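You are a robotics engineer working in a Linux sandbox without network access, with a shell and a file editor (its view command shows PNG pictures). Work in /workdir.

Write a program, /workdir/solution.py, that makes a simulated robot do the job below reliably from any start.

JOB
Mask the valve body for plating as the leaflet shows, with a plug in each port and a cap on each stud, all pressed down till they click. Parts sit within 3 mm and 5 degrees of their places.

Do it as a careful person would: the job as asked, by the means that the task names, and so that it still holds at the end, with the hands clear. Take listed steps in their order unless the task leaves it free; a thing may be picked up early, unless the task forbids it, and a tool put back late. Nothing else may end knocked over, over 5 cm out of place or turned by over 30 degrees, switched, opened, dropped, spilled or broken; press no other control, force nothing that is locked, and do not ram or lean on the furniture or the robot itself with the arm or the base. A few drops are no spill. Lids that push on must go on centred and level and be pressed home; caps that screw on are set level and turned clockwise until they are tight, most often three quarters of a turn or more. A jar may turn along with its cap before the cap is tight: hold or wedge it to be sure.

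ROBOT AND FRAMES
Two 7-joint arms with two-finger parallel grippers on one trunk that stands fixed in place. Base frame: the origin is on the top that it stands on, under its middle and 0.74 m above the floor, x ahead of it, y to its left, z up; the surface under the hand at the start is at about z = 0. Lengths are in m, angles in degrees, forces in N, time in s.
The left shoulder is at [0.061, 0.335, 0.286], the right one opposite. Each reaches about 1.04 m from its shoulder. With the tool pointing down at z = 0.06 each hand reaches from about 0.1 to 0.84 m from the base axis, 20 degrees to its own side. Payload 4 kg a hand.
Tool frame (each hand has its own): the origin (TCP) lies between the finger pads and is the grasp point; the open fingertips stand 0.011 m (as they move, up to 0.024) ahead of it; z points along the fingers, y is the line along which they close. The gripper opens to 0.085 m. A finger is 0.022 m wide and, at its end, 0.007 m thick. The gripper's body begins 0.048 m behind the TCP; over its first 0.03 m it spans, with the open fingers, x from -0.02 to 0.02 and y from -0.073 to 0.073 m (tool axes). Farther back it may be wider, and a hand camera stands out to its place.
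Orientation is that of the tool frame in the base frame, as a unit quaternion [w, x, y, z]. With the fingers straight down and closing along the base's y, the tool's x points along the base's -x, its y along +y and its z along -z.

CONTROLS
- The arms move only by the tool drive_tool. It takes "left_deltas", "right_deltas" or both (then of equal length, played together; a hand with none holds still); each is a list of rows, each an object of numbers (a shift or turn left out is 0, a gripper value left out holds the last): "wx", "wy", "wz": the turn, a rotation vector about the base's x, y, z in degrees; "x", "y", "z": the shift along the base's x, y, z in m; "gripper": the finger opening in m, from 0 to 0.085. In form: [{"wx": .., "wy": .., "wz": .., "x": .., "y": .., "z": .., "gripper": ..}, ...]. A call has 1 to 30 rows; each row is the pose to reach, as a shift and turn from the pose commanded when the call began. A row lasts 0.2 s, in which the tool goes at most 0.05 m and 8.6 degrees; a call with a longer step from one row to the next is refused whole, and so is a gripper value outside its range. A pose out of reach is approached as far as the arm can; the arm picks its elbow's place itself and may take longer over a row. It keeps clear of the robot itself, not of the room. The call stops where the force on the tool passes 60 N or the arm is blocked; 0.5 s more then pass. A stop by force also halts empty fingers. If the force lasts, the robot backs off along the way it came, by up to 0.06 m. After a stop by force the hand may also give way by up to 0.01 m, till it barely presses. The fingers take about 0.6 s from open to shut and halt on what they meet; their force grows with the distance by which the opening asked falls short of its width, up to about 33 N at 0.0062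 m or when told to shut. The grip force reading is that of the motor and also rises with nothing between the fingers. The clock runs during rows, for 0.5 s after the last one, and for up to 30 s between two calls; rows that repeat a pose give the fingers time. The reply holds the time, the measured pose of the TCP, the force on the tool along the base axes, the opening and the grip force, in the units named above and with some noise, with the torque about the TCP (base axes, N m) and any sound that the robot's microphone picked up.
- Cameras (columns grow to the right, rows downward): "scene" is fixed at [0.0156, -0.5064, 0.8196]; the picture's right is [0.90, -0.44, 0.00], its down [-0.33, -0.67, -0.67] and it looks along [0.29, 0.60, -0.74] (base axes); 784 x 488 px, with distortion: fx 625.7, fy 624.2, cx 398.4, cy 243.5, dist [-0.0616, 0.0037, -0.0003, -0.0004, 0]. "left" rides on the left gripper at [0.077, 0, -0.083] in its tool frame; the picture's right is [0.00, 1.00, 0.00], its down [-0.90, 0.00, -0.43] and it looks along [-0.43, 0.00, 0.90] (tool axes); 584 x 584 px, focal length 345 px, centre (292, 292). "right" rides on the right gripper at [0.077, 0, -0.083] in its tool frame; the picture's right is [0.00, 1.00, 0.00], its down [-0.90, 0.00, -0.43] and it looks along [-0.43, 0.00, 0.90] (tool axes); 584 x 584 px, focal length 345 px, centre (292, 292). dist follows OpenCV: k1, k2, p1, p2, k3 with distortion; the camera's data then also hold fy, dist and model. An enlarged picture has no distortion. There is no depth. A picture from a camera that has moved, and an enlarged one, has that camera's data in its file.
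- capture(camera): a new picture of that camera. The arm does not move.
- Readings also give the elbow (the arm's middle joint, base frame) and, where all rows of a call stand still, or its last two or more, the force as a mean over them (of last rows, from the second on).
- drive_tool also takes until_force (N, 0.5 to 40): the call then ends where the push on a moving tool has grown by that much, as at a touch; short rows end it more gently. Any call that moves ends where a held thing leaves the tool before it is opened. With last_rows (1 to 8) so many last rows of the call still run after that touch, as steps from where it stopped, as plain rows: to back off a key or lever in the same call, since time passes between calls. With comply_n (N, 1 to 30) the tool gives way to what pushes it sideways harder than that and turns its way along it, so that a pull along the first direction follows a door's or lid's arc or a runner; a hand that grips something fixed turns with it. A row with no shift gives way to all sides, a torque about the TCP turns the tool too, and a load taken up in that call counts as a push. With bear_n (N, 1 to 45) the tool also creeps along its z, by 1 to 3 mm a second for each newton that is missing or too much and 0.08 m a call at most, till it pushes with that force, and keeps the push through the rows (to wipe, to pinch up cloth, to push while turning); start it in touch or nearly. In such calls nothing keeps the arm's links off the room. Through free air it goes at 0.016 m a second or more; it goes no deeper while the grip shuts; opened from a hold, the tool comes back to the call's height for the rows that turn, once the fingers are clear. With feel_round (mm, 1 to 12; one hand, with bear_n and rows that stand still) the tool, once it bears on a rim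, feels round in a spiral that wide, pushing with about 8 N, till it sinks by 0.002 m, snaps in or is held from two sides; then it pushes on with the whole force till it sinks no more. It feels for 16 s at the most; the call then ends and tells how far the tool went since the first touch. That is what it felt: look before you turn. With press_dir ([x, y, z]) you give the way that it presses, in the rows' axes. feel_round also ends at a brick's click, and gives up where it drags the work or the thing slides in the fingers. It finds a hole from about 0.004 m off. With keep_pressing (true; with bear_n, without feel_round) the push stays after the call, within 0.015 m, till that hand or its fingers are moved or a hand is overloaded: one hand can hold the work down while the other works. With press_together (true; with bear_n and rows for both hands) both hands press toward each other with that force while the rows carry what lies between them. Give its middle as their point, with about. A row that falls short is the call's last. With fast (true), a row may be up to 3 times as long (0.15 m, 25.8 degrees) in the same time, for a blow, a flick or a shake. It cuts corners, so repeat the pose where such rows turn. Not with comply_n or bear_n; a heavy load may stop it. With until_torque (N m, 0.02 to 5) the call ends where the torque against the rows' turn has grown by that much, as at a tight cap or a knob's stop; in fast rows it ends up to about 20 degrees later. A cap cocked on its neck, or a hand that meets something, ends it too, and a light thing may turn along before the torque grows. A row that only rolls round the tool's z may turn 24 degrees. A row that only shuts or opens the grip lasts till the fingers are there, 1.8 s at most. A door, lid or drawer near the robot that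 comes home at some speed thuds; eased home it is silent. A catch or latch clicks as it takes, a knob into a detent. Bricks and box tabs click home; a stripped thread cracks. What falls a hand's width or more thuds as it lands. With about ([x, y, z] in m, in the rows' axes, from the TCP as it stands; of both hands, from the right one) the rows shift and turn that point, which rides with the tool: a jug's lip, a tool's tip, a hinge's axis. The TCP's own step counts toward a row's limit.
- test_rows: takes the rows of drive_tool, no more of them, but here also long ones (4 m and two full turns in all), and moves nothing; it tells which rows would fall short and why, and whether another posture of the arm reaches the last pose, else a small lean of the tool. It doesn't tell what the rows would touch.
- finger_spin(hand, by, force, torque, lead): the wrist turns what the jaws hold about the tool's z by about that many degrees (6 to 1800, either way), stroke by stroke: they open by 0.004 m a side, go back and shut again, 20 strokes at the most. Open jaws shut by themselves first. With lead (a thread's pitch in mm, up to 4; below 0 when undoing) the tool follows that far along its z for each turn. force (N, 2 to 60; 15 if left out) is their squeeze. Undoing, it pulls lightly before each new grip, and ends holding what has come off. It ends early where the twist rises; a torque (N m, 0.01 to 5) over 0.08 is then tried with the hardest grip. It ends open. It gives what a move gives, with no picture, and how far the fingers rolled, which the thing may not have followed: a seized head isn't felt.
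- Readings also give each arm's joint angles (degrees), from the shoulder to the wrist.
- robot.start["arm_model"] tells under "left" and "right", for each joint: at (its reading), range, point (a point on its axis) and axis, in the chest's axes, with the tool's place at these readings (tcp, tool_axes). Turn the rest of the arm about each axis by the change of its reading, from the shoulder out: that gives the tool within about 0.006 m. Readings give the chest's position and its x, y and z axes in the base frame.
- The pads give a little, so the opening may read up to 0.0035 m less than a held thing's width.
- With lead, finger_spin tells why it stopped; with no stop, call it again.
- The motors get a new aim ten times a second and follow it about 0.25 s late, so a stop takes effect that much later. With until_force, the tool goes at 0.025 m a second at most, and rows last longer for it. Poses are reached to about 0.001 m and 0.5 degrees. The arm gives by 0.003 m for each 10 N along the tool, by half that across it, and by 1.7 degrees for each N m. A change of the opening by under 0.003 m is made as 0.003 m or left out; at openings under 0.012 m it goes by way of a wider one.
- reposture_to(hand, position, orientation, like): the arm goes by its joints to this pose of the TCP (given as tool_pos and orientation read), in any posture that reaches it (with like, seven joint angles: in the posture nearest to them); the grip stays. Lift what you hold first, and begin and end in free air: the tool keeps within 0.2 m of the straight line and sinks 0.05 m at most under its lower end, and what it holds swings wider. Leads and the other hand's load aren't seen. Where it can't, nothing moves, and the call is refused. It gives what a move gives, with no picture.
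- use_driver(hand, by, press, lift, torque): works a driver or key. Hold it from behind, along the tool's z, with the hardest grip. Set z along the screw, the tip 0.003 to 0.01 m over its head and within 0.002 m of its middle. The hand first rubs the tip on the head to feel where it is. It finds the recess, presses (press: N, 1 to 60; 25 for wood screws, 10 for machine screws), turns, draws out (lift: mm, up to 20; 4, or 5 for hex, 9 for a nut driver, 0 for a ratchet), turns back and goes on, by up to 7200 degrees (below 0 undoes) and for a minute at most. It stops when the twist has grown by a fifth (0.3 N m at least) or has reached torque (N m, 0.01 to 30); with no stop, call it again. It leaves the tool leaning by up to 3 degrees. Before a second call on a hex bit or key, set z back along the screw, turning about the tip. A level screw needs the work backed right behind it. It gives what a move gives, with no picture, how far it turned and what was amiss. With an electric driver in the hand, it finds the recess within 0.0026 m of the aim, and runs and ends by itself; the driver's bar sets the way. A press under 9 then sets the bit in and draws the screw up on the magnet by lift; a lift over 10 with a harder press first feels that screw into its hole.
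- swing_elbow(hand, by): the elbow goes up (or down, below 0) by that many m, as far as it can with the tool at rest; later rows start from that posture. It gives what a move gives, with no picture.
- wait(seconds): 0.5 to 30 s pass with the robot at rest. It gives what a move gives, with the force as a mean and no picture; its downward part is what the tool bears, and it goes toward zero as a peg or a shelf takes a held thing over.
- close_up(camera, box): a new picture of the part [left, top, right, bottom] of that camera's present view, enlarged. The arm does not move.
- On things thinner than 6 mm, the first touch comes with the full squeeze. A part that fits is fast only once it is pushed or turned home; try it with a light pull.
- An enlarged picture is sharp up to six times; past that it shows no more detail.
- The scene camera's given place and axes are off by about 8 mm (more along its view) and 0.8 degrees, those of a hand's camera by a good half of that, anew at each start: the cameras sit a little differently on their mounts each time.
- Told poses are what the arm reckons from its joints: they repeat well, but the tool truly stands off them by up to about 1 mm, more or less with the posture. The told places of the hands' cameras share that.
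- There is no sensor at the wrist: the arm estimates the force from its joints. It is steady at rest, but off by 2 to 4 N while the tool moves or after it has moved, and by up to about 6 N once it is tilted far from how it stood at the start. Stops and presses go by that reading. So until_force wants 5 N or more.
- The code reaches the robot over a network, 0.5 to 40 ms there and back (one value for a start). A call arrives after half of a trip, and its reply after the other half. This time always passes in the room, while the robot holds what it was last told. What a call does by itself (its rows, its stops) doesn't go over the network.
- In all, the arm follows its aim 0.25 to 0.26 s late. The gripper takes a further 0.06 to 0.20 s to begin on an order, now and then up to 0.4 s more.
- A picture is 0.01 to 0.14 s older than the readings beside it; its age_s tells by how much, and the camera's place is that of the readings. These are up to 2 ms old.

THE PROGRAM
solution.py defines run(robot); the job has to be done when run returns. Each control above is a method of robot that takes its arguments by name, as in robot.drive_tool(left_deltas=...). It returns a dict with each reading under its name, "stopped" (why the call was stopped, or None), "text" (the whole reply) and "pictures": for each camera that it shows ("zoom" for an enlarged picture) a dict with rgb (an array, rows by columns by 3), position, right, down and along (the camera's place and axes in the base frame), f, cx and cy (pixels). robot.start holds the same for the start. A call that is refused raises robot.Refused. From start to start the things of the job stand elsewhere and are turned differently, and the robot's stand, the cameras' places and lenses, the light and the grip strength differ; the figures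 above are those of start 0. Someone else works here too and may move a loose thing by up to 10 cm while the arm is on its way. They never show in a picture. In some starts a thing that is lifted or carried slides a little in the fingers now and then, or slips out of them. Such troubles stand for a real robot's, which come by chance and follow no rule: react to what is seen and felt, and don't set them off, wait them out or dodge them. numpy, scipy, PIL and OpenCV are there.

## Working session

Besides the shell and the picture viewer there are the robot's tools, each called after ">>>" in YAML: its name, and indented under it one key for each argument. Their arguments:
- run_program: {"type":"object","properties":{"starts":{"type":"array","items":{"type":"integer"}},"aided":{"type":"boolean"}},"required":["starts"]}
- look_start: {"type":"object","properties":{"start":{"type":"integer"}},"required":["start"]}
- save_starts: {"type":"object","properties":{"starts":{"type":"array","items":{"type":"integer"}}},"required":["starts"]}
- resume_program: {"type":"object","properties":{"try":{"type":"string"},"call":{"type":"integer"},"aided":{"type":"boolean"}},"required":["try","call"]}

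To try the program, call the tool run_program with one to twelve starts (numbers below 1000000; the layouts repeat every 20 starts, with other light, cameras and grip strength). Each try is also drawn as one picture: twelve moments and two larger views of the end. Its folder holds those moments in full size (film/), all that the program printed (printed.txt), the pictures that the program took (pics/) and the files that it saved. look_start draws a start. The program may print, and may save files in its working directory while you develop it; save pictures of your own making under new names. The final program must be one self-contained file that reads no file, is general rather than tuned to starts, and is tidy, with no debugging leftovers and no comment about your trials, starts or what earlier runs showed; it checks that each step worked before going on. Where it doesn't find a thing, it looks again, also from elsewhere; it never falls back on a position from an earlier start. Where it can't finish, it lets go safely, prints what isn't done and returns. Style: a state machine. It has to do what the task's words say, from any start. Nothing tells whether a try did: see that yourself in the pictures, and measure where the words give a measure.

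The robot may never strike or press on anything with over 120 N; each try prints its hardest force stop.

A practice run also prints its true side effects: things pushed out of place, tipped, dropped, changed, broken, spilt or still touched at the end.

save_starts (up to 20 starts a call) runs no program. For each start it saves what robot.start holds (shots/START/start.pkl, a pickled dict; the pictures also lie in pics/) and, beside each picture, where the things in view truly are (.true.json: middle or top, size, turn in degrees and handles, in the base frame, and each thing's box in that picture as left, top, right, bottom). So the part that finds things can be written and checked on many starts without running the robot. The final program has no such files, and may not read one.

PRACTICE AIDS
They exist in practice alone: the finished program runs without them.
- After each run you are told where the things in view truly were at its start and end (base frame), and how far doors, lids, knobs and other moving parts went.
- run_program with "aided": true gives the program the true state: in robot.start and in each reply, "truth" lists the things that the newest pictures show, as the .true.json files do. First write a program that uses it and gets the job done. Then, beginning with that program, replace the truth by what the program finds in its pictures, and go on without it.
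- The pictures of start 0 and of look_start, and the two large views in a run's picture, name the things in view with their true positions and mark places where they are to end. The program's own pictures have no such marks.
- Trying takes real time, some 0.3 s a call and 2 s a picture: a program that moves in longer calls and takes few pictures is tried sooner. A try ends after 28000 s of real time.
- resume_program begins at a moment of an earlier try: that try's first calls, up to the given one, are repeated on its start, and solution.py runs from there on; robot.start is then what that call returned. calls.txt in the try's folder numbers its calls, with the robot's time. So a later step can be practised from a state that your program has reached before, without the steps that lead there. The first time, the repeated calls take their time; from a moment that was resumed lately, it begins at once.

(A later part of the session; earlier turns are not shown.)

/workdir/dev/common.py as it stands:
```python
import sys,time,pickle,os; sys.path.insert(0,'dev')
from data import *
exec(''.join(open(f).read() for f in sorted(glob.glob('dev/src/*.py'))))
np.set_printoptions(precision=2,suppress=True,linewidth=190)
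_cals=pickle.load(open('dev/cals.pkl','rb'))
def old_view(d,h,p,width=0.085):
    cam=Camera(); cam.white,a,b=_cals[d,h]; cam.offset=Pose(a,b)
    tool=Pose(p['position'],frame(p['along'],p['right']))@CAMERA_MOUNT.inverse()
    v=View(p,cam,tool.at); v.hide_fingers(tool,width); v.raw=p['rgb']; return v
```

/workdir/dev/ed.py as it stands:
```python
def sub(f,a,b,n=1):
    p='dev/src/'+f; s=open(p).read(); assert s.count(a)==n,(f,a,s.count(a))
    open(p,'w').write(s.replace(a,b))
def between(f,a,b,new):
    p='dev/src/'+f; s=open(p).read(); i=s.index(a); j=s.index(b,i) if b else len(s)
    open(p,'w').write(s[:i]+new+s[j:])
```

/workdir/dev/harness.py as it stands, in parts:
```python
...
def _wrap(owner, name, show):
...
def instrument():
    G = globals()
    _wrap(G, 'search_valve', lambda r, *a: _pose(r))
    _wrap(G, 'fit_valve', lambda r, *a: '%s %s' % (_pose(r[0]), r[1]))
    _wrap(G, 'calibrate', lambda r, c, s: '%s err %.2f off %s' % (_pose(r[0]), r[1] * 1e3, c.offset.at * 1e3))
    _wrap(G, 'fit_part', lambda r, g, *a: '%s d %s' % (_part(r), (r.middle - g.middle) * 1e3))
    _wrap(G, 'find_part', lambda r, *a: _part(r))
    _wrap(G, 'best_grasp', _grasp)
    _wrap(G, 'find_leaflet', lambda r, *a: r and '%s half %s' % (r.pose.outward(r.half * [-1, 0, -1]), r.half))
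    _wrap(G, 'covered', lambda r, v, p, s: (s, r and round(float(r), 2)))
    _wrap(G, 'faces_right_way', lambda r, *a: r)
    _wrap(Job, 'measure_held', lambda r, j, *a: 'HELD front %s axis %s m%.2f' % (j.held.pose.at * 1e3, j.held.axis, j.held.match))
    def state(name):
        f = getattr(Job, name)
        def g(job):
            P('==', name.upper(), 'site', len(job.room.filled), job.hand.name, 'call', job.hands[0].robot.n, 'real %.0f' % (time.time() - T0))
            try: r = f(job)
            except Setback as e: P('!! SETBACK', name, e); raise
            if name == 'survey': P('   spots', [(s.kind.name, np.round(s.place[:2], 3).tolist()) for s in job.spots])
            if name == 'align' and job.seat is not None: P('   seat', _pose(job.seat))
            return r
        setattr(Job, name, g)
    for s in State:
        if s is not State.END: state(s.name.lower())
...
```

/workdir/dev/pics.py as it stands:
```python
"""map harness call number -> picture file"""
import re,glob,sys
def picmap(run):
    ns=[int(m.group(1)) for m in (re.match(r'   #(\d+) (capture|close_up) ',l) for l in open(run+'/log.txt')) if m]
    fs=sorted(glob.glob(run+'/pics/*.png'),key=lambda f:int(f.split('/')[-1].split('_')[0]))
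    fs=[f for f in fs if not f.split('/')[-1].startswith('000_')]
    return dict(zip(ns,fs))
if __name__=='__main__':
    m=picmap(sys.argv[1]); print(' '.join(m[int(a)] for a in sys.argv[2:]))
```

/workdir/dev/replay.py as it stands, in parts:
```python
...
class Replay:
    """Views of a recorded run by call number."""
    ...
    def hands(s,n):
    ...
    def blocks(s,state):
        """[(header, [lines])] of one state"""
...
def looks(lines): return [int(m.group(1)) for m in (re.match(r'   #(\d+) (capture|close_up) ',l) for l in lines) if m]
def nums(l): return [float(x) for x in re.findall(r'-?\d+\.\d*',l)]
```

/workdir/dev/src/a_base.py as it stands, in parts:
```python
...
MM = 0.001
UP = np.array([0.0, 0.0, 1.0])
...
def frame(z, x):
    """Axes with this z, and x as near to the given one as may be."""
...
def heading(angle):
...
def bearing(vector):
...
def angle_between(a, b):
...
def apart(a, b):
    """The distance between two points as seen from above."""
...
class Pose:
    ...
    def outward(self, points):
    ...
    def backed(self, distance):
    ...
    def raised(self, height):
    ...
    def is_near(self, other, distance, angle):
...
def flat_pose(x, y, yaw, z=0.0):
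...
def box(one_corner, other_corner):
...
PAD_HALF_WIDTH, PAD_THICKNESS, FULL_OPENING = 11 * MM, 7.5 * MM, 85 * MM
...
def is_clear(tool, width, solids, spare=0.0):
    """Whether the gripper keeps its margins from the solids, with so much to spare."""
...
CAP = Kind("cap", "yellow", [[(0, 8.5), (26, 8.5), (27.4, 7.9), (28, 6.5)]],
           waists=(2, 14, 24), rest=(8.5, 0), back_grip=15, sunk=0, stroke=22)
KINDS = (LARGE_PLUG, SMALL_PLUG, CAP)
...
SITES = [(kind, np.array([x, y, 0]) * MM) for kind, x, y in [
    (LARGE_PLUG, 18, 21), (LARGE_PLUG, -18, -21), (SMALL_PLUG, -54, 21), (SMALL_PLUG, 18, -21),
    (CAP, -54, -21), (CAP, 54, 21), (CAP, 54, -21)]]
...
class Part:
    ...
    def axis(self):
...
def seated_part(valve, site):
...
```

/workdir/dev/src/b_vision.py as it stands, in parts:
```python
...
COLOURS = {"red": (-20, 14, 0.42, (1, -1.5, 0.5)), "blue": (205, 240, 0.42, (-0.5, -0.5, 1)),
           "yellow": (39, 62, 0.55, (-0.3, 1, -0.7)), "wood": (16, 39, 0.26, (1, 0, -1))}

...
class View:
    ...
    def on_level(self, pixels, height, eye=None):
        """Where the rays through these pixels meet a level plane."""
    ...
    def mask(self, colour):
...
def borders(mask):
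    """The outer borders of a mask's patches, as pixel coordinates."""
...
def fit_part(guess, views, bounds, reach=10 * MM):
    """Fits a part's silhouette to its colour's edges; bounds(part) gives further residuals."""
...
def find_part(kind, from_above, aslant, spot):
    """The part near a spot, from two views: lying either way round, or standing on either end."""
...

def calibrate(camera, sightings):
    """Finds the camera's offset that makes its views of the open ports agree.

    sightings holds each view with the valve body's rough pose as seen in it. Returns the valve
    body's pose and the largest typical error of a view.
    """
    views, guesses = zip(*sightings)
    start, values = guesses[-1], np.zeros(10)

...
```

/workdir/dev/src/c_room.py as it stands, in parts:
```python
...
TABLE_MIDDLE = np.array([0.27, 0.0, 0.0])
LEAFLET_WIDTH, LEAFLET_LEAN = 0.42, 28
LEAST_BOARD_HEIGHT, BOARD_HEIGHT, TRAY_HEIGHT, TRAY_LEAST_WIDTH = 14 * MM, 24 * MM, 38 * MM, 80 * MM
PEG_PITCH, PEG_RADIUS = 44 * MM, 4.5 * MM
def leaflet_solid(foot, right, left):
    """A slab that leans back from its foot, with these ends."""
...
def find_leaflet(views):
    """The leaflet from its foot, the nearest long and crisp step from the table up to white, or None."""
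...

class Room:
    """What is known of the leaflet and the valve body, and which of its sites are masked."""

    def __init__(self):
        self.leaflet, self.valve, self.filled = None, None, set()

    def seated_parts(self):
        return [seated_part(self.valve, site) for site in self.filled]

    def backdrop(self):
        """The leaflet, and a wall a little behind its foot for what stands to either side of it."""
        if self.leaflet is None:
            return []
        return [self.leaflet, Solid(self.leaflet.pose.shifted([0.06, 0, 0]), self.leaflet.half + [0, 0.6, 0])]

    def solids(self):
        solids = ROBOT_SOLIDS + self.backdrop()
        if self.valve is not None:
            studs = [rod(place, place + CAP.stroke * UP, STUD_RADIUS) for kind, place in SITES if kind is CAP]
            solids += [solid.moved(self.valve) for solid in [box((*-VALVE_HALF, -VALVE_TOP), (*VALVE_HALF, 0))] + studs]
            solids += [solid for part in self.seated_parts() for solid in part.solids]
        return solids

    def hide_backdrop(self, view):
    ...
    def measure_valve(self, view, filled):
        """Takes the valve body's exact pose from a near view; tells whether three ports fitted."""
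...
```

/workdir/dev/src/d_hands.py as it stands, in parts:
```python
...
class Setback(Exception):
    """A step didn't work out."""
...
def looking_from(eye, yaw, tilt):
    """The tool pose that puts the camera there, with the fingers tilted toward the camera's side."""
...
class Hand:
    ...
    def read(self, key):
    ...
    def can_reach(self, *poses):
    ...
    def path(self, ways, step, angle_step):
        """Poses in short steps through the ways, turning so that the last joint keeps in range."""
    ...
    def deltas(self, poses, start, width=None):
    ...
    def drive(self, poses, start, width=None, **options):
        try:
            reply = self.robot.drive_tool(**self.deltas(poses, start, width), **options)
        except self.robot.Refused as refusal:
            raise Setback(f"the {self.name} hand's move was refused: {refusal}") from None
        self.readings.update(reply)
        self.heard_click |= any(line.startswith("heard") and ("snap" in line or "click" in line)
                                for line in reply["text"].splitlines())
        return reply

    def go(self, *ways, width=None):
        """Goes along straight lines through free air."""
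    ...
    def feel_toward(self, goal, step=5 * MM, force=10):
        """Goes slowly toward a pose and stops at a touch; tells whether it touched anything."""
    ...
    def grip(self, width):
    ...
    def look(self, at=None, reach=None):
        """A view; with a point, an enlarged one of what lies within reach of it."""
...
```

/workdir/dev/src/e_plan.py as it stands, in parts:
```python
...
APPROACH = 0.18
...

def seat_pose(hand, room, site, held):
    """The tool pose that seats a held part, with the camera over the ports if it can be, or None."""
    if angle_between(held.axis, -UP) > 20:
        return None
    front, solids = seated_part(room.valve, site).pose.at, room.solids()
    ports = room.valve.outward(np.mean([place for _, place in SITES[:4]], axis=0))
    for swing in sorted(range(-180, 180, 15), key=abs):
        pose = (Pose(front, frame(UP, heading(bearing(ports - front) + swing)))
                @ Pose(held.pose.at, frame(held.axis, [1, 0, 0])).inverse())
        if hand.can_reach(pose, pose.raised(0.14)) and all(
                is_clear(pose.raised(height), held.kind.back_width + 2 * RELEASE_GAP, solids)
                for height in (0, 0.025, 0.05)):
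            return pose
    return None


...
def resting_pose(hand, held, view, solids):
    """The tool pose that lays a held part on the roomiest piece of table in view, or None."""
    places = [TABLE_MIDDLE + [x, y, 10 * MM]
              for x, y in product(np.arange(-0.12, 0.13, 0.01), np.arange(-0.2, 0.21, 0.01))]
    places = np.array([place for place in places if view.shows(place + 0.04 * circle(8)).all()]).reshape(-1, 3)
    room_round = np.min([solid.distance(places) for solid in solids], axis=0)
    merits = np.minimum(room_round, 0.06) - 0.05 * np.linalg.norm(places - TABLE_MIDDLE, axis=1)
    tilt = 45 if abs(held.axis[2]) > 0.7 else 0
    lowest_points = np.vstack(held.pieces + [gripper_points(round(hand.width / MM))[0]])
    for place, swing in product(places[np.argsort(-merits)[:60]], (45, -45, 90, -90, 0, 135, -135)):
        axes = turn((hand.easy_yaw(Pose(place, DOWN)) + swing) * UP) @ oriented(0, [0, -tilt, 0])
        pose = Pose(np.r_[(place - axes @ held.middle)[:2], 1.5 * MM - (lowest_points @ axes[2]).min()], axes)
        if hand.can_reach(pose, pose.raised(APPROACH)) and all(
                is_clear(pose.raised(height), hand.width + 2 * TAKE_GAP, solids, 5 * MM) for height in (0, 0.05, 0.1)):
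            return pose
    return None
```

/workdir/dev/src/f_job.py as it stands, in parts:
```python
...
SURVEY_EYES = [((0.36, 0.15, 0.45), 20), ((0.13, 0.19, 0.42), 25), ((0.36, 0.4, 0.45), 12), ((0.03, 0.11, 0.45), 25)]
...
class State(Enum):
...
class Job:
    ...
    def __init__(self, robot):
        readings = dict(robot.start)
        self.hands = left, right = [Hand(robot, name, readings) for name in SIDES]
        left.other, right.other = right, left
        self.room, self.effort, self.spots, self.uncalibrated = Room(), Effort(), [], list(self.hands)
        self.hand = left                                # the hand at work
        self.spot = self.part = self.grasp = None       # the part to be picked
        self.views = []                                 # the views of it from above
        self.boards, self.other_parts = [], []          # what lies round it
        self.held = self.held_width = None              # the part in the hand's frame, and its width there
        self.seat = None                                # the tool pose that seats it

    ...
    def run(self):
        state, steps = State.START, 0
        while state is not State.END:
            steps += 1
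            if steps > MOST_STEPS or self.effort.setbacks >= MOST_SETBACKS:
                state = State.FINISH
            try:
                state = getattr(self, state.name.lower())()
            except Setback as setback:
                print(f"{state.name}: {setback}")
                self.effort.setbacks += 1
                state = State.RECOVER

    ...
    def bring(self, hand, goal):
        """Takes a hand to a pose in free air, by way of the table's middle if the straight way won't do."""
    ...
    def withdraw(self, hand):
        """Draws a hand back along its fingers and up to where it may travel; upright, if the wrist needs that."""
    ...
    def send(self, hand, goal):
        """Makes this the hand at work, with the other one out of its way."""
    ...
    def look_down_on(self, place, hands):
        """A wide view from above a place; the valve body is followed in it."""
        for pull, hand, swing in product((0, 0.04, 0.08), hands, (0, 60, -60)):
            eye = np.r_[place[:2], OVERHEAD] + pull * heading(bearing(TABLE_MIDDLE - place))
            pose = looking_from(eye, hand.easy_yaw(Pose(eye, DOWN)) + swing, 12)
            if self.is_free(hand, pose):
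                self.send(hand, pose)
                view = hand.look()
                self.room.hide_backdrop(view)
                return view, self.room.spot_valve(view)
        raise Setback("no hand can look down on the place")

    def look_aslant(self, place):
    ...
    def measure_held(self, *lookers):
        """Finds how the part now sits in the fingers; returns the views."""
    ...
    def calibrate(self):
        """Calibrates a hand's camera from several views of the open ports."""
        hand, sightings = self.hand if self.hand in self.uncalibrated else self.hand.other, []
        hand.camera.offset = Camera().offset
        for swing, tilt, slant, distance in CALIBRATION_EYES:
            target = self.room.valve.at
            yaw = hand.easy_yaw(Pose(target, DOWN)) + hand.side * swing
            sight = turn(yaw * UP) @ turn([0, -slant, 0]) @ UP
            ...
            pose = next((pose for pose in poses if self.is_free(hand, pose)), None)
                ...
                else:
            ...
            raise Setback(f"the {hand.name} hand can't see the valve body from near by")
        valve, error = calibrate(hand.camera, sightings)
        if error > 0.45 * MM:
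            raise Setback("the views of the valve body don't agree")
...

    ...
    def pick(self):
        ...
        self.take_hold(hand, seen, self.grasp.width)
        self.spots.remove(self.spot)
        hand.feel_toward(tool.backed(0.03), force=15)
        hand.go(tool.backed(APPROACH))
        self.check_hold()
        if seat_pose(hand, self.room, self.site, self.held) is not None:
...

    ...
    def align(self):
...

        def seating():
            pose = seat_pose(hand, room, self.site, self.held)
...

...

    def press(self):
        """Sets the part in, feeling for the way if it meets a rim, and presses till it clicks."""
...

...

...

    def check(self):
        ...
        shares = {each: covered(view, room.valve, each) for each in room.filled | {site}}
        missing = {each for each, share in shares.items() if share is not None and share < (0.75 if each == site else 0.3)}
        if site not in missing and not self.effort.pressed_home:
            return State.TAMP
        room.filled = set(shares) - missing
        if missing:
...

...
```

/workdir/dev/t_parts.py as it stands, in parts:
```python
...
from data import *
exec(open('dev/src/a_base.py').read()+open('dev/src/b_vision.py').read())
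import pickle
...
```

```bash
cd /workdir && cp -r dev/src dev/src_014 && python3 - <<'EOF'
import sys; sys.path.insert(0,'dev')
from ed import *
# colours
sub('b_vision.py','''"yellow": (39, 62, 0.55, (-0.3, 1, -0.7)), "wood": (16, 39, 0.26, (1, 0, -1))}''',
'''"yellow": (39, 62, 0.55, (-0.3, 1, -0.7)), "wood": (16, 39, 0.26, (1, 0, -1)),
           "steel blue": (185, 225, 0.2, (-1, 0, 1))}''')
sub('b_vision.py','''def calibrate(camera, sightings):''','''def stands_in_site(view, valve, site):
    """Whether a part stands upright in its site, be it pressed home or not."""
    seated = seated_part(valve, site)

    def bounds(part):
        return np.r_[part.axis[:2] / 0.02, (part.middle - seated.middle) / np.array([0.3, 0.3, 3]) / MM]

    return fit_part(seated, [view], bounds).match > 0.6


def calibrate(camera, sightings):''')
# room
sub('c_room.py','''LEAFLET_WIDTH, LEAFLET_LEAN = 0.42, 28
''','''LEAFLET_WIDTH, LEAFLET_LEAN, LEAFLET_TO_WALL, RECTIFIER_HEIGHT = 0.42, 28, 0.17, 0.16
''')
sub('c_room.py','''class Room:
    """What is known of the leaflet and the valve body, and which of its sites are masked."""

    def __init__(self):
        self.leaflet, self.valve, self.filled = None, None, set()
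''','''def find_rectifier(views):
    """A box round the rectifier and all to its right, from the near corner of its case, or None."""
    cases = [np.float32(view.on_level(border, 0.0)[:, :2])
             for view in views for border in borders(view.mask("steel blue") * (view.hidden == 0))]
    cases = [case for case in cases if cv2.contourArea(case) > 0.06 ** 2 and np.all(case * [1, -1] > [0.3, 0.15])]
    if not cases:
        return None
    case = max(cases, key=cv2.contourArea)
    return box((case[:, 0].min() - 0.025, case[:, 1].max() + 0.025, 0), (0.8, -1.2, RECTIFIER_HEIGHT))


class Room:
    """What is known of the things on the table, and which sites of the valve body are masked."""

    def __init__(self):
        self.leaflet, self.rectifier, self.valve, self.filled = None, None, None, set()
''')
between('c_room.py','''    def backdrop(self):''','''    def solids(self):''','''    def backdrop(self):
        """The leaflet, the next bench place's leaflet to its left, the wall and the rectifier."""
        if self.leaflet is None:
            return []
        foot = self.leaflet.pose.outward(self.leaflet.half * [-1, 0, -1])[0]
        solids = [self.leaflet, leaflet_solid(flat_pose(foot, 0, 0), 0.42, 1.2),
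                  box((foot + LEAFLET_TO_WALL, -1.2, 0), (0.8, 1.2, 0.5)), self.rectifier]
        return [solid for solid in solids if solid is not None]

''')
# plan
sub('e_plan.py','''def seat_pose(hand, room, site, held):
    """The tool pose that seats a held part, with the camera over the ports if it can be, or None."""
    if angle_between(held.axis, -UP) > 20:
        return None
    front, solids = seated_part(room.valve, site).pose.at, room.solids()
    ports = room.valve.outward(np.mean([place for _, place in SITES[:4]], axis=0))
    for swing in sorted(range(-180, 180, 15), key=abs):
        pose = (Pose(front, frame(UP, heading(bearing(ports - front) + swing)))
''','''def seat_pose(hand, room, site, held, like=None):
    """The tool pose that seats a held part, or None. It is turned like the given one, else toward the ports."""
    if angle_between(held.axis, -UP) > 20:
        return None
    front, solids = seated_part(room.valve, site).pose.at, room.solids()
    ports = room.valve.outward(np.mean([place for _, place in SITES[:4]], axis=0))
    facing = bearing(ports - front if like is None else like.axes[:, 0])
    for swing in sorted(range(-180, 180, 15), key=abs):
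        pose = (Pose(front, frame(UP, heading(facing + swing)))
''')
sub('e_plan.py','''        if hand.can_reach(pose, pose.raised(APPROACH)) and all(
''','''        if abs(pose.backed(0.2).at[1]) < 0.22 and hand.can_reach(pose, pose.raised(APPROACH)) and all(
''')
# job
sub('f_job.py','''                    self.send(hand, pose)
                    views.append(hand.look())
        room.leaflet = find_leaflet(views) or room.leaflet
''','''                    self.send(hand, pose)
                    hand.grip(FULL_OPENING)
                    views.append(hand.look())
        room.leaflet = find_leaflet(views) or room.leaflet
        room.rectifier = find_rectifier(views) or room.rectifier
''')
sub('f_job.py','''        self.spots.remove(self.spot)
        hand.feel_toward(tool.backed(0.03), force=15)
''','''        self.spots.remove(self.spot)
        self.effort.surveys = 0
        hand.feel_toward(tool.backed(0.03), force=15)
''')
between('f_job.py','''        def seating():''','''    def press(self):''','''        def seating(like=None):
            pose = seat_pose(hand, room, self.site, self.held, like)
            if pose is None:
                raise Setback(f"the {hand.name} hand can't set the {self.kind.name} in")
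            return pose

        self.seat = seating()
        for _ in range(3):
            planned = self.seat
            self.bring(hand, planned.raised(0.14))
            hand.go(planned.raised(hover))
            if room.measure_valve(hand.look(room.valve.at, 0.075), room.filled):
                self.measure_held(hand)
                self.seat = seating(planned)
                if self.seat.is_near(planned, 12 * MM, 12):
                    return State.PRESS
                self.withdraw(hand)
            else:
                self.withdraw(hand)
                if not any(self.look_down_on(place, [hand])[1] for place in (room.valve.at, TABLE_MIDDLE)):
                    break
                self.seat = seating()
        raise Setback("the valve body can't be made out")

''')
between('f_job.py','''        missing = {each for''','''        room.filled = set(shares) - missing''','''        missing = {each for each, share in shares.items() if share is not None and share < 0.3}
        if not self.effort.pressed_home:
            if stands_in_site(view, room.valve, site):
                return State.TAMP
            missing.add(site)
''')
EOF
cat >> dev/harness.py <<'EOF'
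EOF
sed -i "s/    _wrap(G, 'covered'/    _wrap(G, 'find_rectifier', lambda r, *a: r and r.pose.outward(r.half * [-1, 1, 1]))\n    _wrap(G, 'stands_in_site', lambda r, *a: r)\n    _wrap(G, 'covered'/" dev/harness.py
cat > dev/t_rect.py <<'EOF'
exec(open('dev/replay.py').read())
import glob
def spots(room,views):
    out=[]
    for view,kind in product(views,KINDS):
        for p in room.spots(view,kind):
            if all(k is not kind or apart(q,p)>0.022 for k,q in out): out.append((kind,p))
    return out
for run in sorted(glob.glob('runs/011_*')+glob.glob('runs/013_*')+glob.glob('runs/014_*')):
    r=Replay(run,fresh=True); ns=looks(r.blocks('SURVEY')[0][1]); views=[r.view(n) for n in ns]
    room=Room(); room.leaflet=find_leaflet(views); room.rectifier=find_rectifier(views)
    for v in views: room.hide_backdrop(v)
    res=[]
    for lo in (39,35):
        COLOURS['yellow']=(lo,)+COLOURS['yellow'][1:]
        s=spots(room,views); res.append([sum(k is kind for k,_ in s) for kind in KINDS])
    hs=r.hands(0); free=[is_clear(looking_from(np.array(e)*[1,sd,1],0,t),0.085,room.solids(),15*MM) for sd in (1,-1) for e,t in SURVEY_EYES]
    print(run[5:],room.rectifier and room.rectifier.pose.outward(room.rectifier.half*[-1,1,1]),res,''.join('01'[int(f)] for f in free), [(k.name[0],p[:2].round(2).tolist()) for k,p in s if p[0]>0.44 or abs(p[1])>0.3])
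EOF
python3 dev/t_rect.py
```

```text
011_start22 [ 0.35 -0.45  0.16] [[3, 2, 3], [3, 2, 3]] 11111111 [('l', [0.31, -0.5]), ('c', [0.25, -0.33])]
011_start23 [ 0.42 -0.39  0.16] [[3, 2, 3], [3, 2, 3]] 11111111 [('l', [0.38, -0.45])]
011_start24 [ 0.42 -0.4   0.16] [[3, 2, 3], [3, 2, 3]] 11111111 [('l', [0.38, -0.46])]
011_start25 [ 0.42 -0.3   0.16] [[4, 2, 3], [4, 2, 3]] 11111111 [('l', [0.37, -0.38]), ('l', [0.37, -0.36])]
011_start26 [ 0.37 -0.24  0.16] [[3, 2, 4], [3, 2, 4]] 11111111 [('l', [0.21, 0.34]), ('l', [0.33, -0.32]), ('c', [0.21, -0.52])]
011_start27 [ 0.41 -0.44  0.16] [[3, 3, 3], [3, 3, 3]] 11111111 [('l', [0.42, -0.31]), ('l', [0.37, -0.5]), ('c', [0.21, -0.35])]
011_start28 [ 0.42 -0.29  0.16] [[4, 2, 3], [4, 2, 4]] 11111111 [('c', [0.28, 0.52]), ('l', [0.37, -0.38])]
011_start29 [ 0.37 -0.3   0.16] [[4, 2, 3], [4, 2, 3]] 11111111 [('l', [0.32, -0.39]), ('l', [0.32, -0.35])]
011_start33 [ 0.36 -0.35  0.16] [[3, 2, 3], [3, 2, 3]] 11111111 [('l', [0.32, -0.41])]
011_start37 [ 0.37 -0.35  0.16] [[3, 2, 3], [3, 2, 3]] 11111111 [('l', [0.32, -0.43])]
011_start38 [ 0.41 -0.29  0.16] [[3, 2, 3], [3, 2, 3]] 11111111 [('l', [0.36, -0.36])]
011_start39 [ 0.42 -0.45  0.16] [[4, 2, 3], [4, 2, 3]] 11111111 [('l', [0.38, -0.51])]
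013_start0 [ 0.42 -0.41  0.16] [[3, 2, 3], [3, 2, 3]] 11111111 [('l', [0.37, -0.48])]
013_start1 [ 0.41 -0.34  0.16] [[3, 3, 3], [3, 3, 3]] 11111111 [('s', [0.38, 0.36]), ('l', [0.37, -0.42])]
013_start10 [ 0.41 -0.24  0.16] [[3, 2, 4], [3, 2, 4]] 11111111 [('s', [0.2, 0.32]), ('l', [0.37, -0.32]), ('c', [0.25, -0.52])]
013_start11 [ 0.42 -0.4   0.16] [[3, 2, 3], [3, 2, 3]] 11111111 [('l', [0.37, -0.48])]
013_start12 [ 0.36 -0.4   0.16] [[3, 2, 3], [3, 2, 3]] 11111111 [('l', [0.32, -0.46])]
013_start14 [ 0.42 -0.4   0.16] [[3, 2, 3], [3, 2, 3]] 11111111 [('l', [0.37, -0.47])]
013_start15 [ 0.42 -0.39  0.16] [[3, 2, 3], [3, 2, 3]] 11111111 [('l', [0.37, -0.45])]
013_start16 [ 0.42 -0.3   0.16] [[4, 2, 3], [4, 2, 3]] 11111111 [('l', [0.21, 0.32]), ('l', [0.37, -0.38]), ('l', [0.37, -0.36])]
014_start10 [ 0.41 -0.24  0.16] [[3, 3, 4], [3, 3, 4]] 11111111 [('s', [0.2, 0.33]), ('s', [0.25, 0.46]), ('l', [0.37, -0.31]), ('c', [0.24, -0.52])]
014_start13 [ 0.37 -0.35  0.16] [[2, 2, 3], [2, 2, 3]] 11111111 []
014_start16 [ 0.42 -0.3   0.16] [[4, 2, 3], [4, 2, 3]] 11111111 [('l', [0.21, 0.32]), ('l', [0.37, -0.38]), ('l', [0.37, -0.36])]
014_start17 [ 0.36 -0.34  0.16] [[3, 2, 5], [3, 2, 5]] 11111111 [('l', [0.32, -0.41])]
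014_start3 [ 0.41 -0.39  0.16] [[3, 2, 3], [3, 2, 3]] 11111111 [('l', [0.37, -0.45])]
014_start4 [ 0.41 -0.39  0.16] [[3, 2, 3], [3, 2, 3]] 11111111 [('l', [0.37, -0.46])]
014_start5 [ 0.41 -0.29  0.16] [[3, 2, 3], [3, 2, 4]] 11111111 [('c', [0.29, 0.53]), ('l', [0.37, -0.35])]
014_start9 [ 0.36 -0.3   0.16] [[3, 2, 3], [3, 2, 3]] 11111111 [('l', [0.32, -0.37])]
```

```bash
cd /workdir && cat dev/capset.py | head -40; cat > dev/t_hue.py <<'EOF'
exec(open('dev/replay.py').read())
import glob,sys
runs=sorted(glob.glob('runs/011_*')+glob.glob('runs/013_*')+glob.glob('runs/014_*'))[int(sys.argv[1])::2]
for run in runs:
    r=Replay(run)
    for head,lines in r.blocks('INSPECT'):
        fp=[l for l in lines if 'find_part cap' in l]
        if not fp: continue
        ns=looks(lines); a,b=r.view(ns[-2]),r.view(ns[-1]); n=nums(fp[0]); mid=np.array(n[1:4])*MM
        res=[]
        for lo in (39,36,34):
            COLOURS['yellow']=(lo,)+COLOURS['yellow'][1:]
            p=find_part(CAP,a,b,mid); res.append(p)
        print(run[5:],ns[-2],'log %.2f'%n[0],' '.join('%.2f d%.1f a%.0f'%(p.match,np.linalg.norm(p.middle-res[0].middle)*1e3,angle_between(p.axis,res[0].axis)) for p in res),flush=True)
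EOF
(timeout 560 python3 dev/t_hue.py 0 > /tmp/h0.txt & timeout 560 python3 dev/t_hue.py 1 > /tmp/h1.txt; wait); cat /tmp/h0.txt /tmp/h1.txt | wc -l;  cat /tmp/h0.txt /tmp/h1.txt | awk '{d=$8-$5; e=$11-$5; s+=d; t+=e; if (d>0.04||d<-0.04||e>0.04||e<-0.04||$10!="a0"&&$10!="a1"||$5<0.8) print} END {print s/NR, t/NR}'
```

```text
"""dataset of cap looks: (run, call, kind of look, believed part, truly right?)"""
exec(open('dev/replay.py').read())
def part_from(l,kind=None):
    v=[float(x) for x in re.findall(r'-?\d+\.\d*',l.split(' mid ')[1])]
    mid,ax=np.array(v[:3])*MM,unit(v[3:6]); k=kind or CAP
    return Part(k,Pose(mid-ax*k.length/2,frame_round(ax)))
def episodes(run):
    R=Replay(run); out=[]; cur=None; state=None; last=[]
    for l in R.log:
        if l.startswith('=='):
            state=l.split()[1]; last=[]
            if state=='INSPECT': cur=dict(run=run,lying=[],taker=[],ok=None,hover=[]); out.append(cur)
            if state=='CHECK' and cur and cur.get('pressed'): cur['ok']=True
            if state=='PRESS' and cur: cur['pressed']=True
        m=re.match(r'   #(\d+) close_up',l)
        if m: last.append(int(m.group(1)))
        if cur is None: continue
        if "doesn't go in" in l: cur['ok']=False; cur['pressed']=False
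        if state=='INSPECT' and l.startswith('   find_part cap'): cur['part']=part_from(l); cur['lying']+=last[-2:]
        if 'part' not in cur: continue
        if state=='PICK' and l.startswith('   fit_part cap'): cur['part']=part_from(l); cur['lying'].append(last[-1])
        if state=='PICK' and 'faces_right_way False' in l: cur['part']=cur['part'].turned_round()
        if state=='HAND_OVER' and l.startswith('   fit_part cap'): cur['taker'].append((last[-2],last[-1],part_from(l)))
        if state=='ALIGN' and l.startswith('   fit_part cap'): cur['hover'].append((last[-1],part_from(l)))
    return R,[e for e in out if 'part' in e]
RUNS=sorted(glob.glob('runs/011_*'))+sorted(glob.glob('runs/013_*'))
128
014_start3 622 log 0.87 0.87 d0.0 a0 0.94 d1.9 a0 0.99 d1.9 a0
013_start16 436 log 0.77 0.77 d0.0 a0 0.77 d0.0 a0 0.77 d0.0 a0
014_start17 440 log 0.78 0.78 d0.0 a0 0.78 d0.0 a0 0.78 d0.0 a0
0.000859375 0.00132813
```

```bash
cd /workdir && python3 - <<'EOF'
import sys; sys.path.insert(0,'dev')
from ed import *
sub('b_vision.py','"yellow": (39, 62','"yellow": (36, 62')
sub('b_vision.py','def calibrate(camera, sightings):','def calibrate_camera(camera, sightings):')
sub('f_job.py','valve, error = calibrate(hand.camera, sightings)\n        if error > 0.45 * MM:','valve, error = calibrate_camera(hand.camera, sightings)\n        if not error < 0.45 * MM:')
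sub('d_hands.py','''        try:
            reply = self.robot.drive_tool(**self.deltas(poses, start, width), **options)
        except self.robot.Refused as refusal:
            raise Setback(f"the {self.name} hand's move was refused: {refusal}") from None
''','''        reply = self.robot.drive_tool(**self.deltas(poses, start, width), **options)
''')
sub('f_job.py','''        readings = dict(robot.start)
''','''        readings = dict(robot.start)
        self.troubles = (Setback, robot.Refused, ValueError)    # the last from a fit that has too little to go on
''')
sub('f_job.py','except Setback as setback:','except self.troubles as setback:',2)
EOF
sed -i "s/_wrap(G, 'calibrate',/_wrap(G, 'calibrate_camera',/; s/except Setback as e: P('!! SETBACK', name, e); raise/except Exception as e: P('!! SETBACK', name, type(e).__name__, e); (type(e) is Setback or P(__import__('traceback').format_exc())); raise/" dev/harness.py
dev/build.sh dev dev/inject.py && python3 - <<'EOF'
import ast,re,collections
src=''.join(open(f).read() for f in sorted(__import__('glob').glob('/workdir/dev/src/*.py')))
t=ast.parse(src); names=set()
for n in ast.walk(t):
    if isinstance(n,(ast.FunctionDef,ast.ClassDef)): names.add(n.name)
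    if isinstance(n,ast.Name) and isinstance(n.ctx,ast.Store): names.add(n.id)
    if isinstance(n,ast.Attribute) and isinstance(n.ctx,ast.Store): names.add(n.attr)
    if isinstance(n,ast.alias): names.add(n.asname or n.name)
c=collections.Counter(re.findall(r'\w+',src))
print([n for n in names if c[n]<2]); print([ (i+1,len(l)) for i,l in enumerate(src.split('\n')) if len(l)>120])
EOF
```

```text
['plan', 'check', 'choose', 'tamp', 'hand_over', 'press', 'recover', 'finish', 'align', 'inspect', 'put_down', 'pick', 'calibrate', '__matmul__']
[]
```

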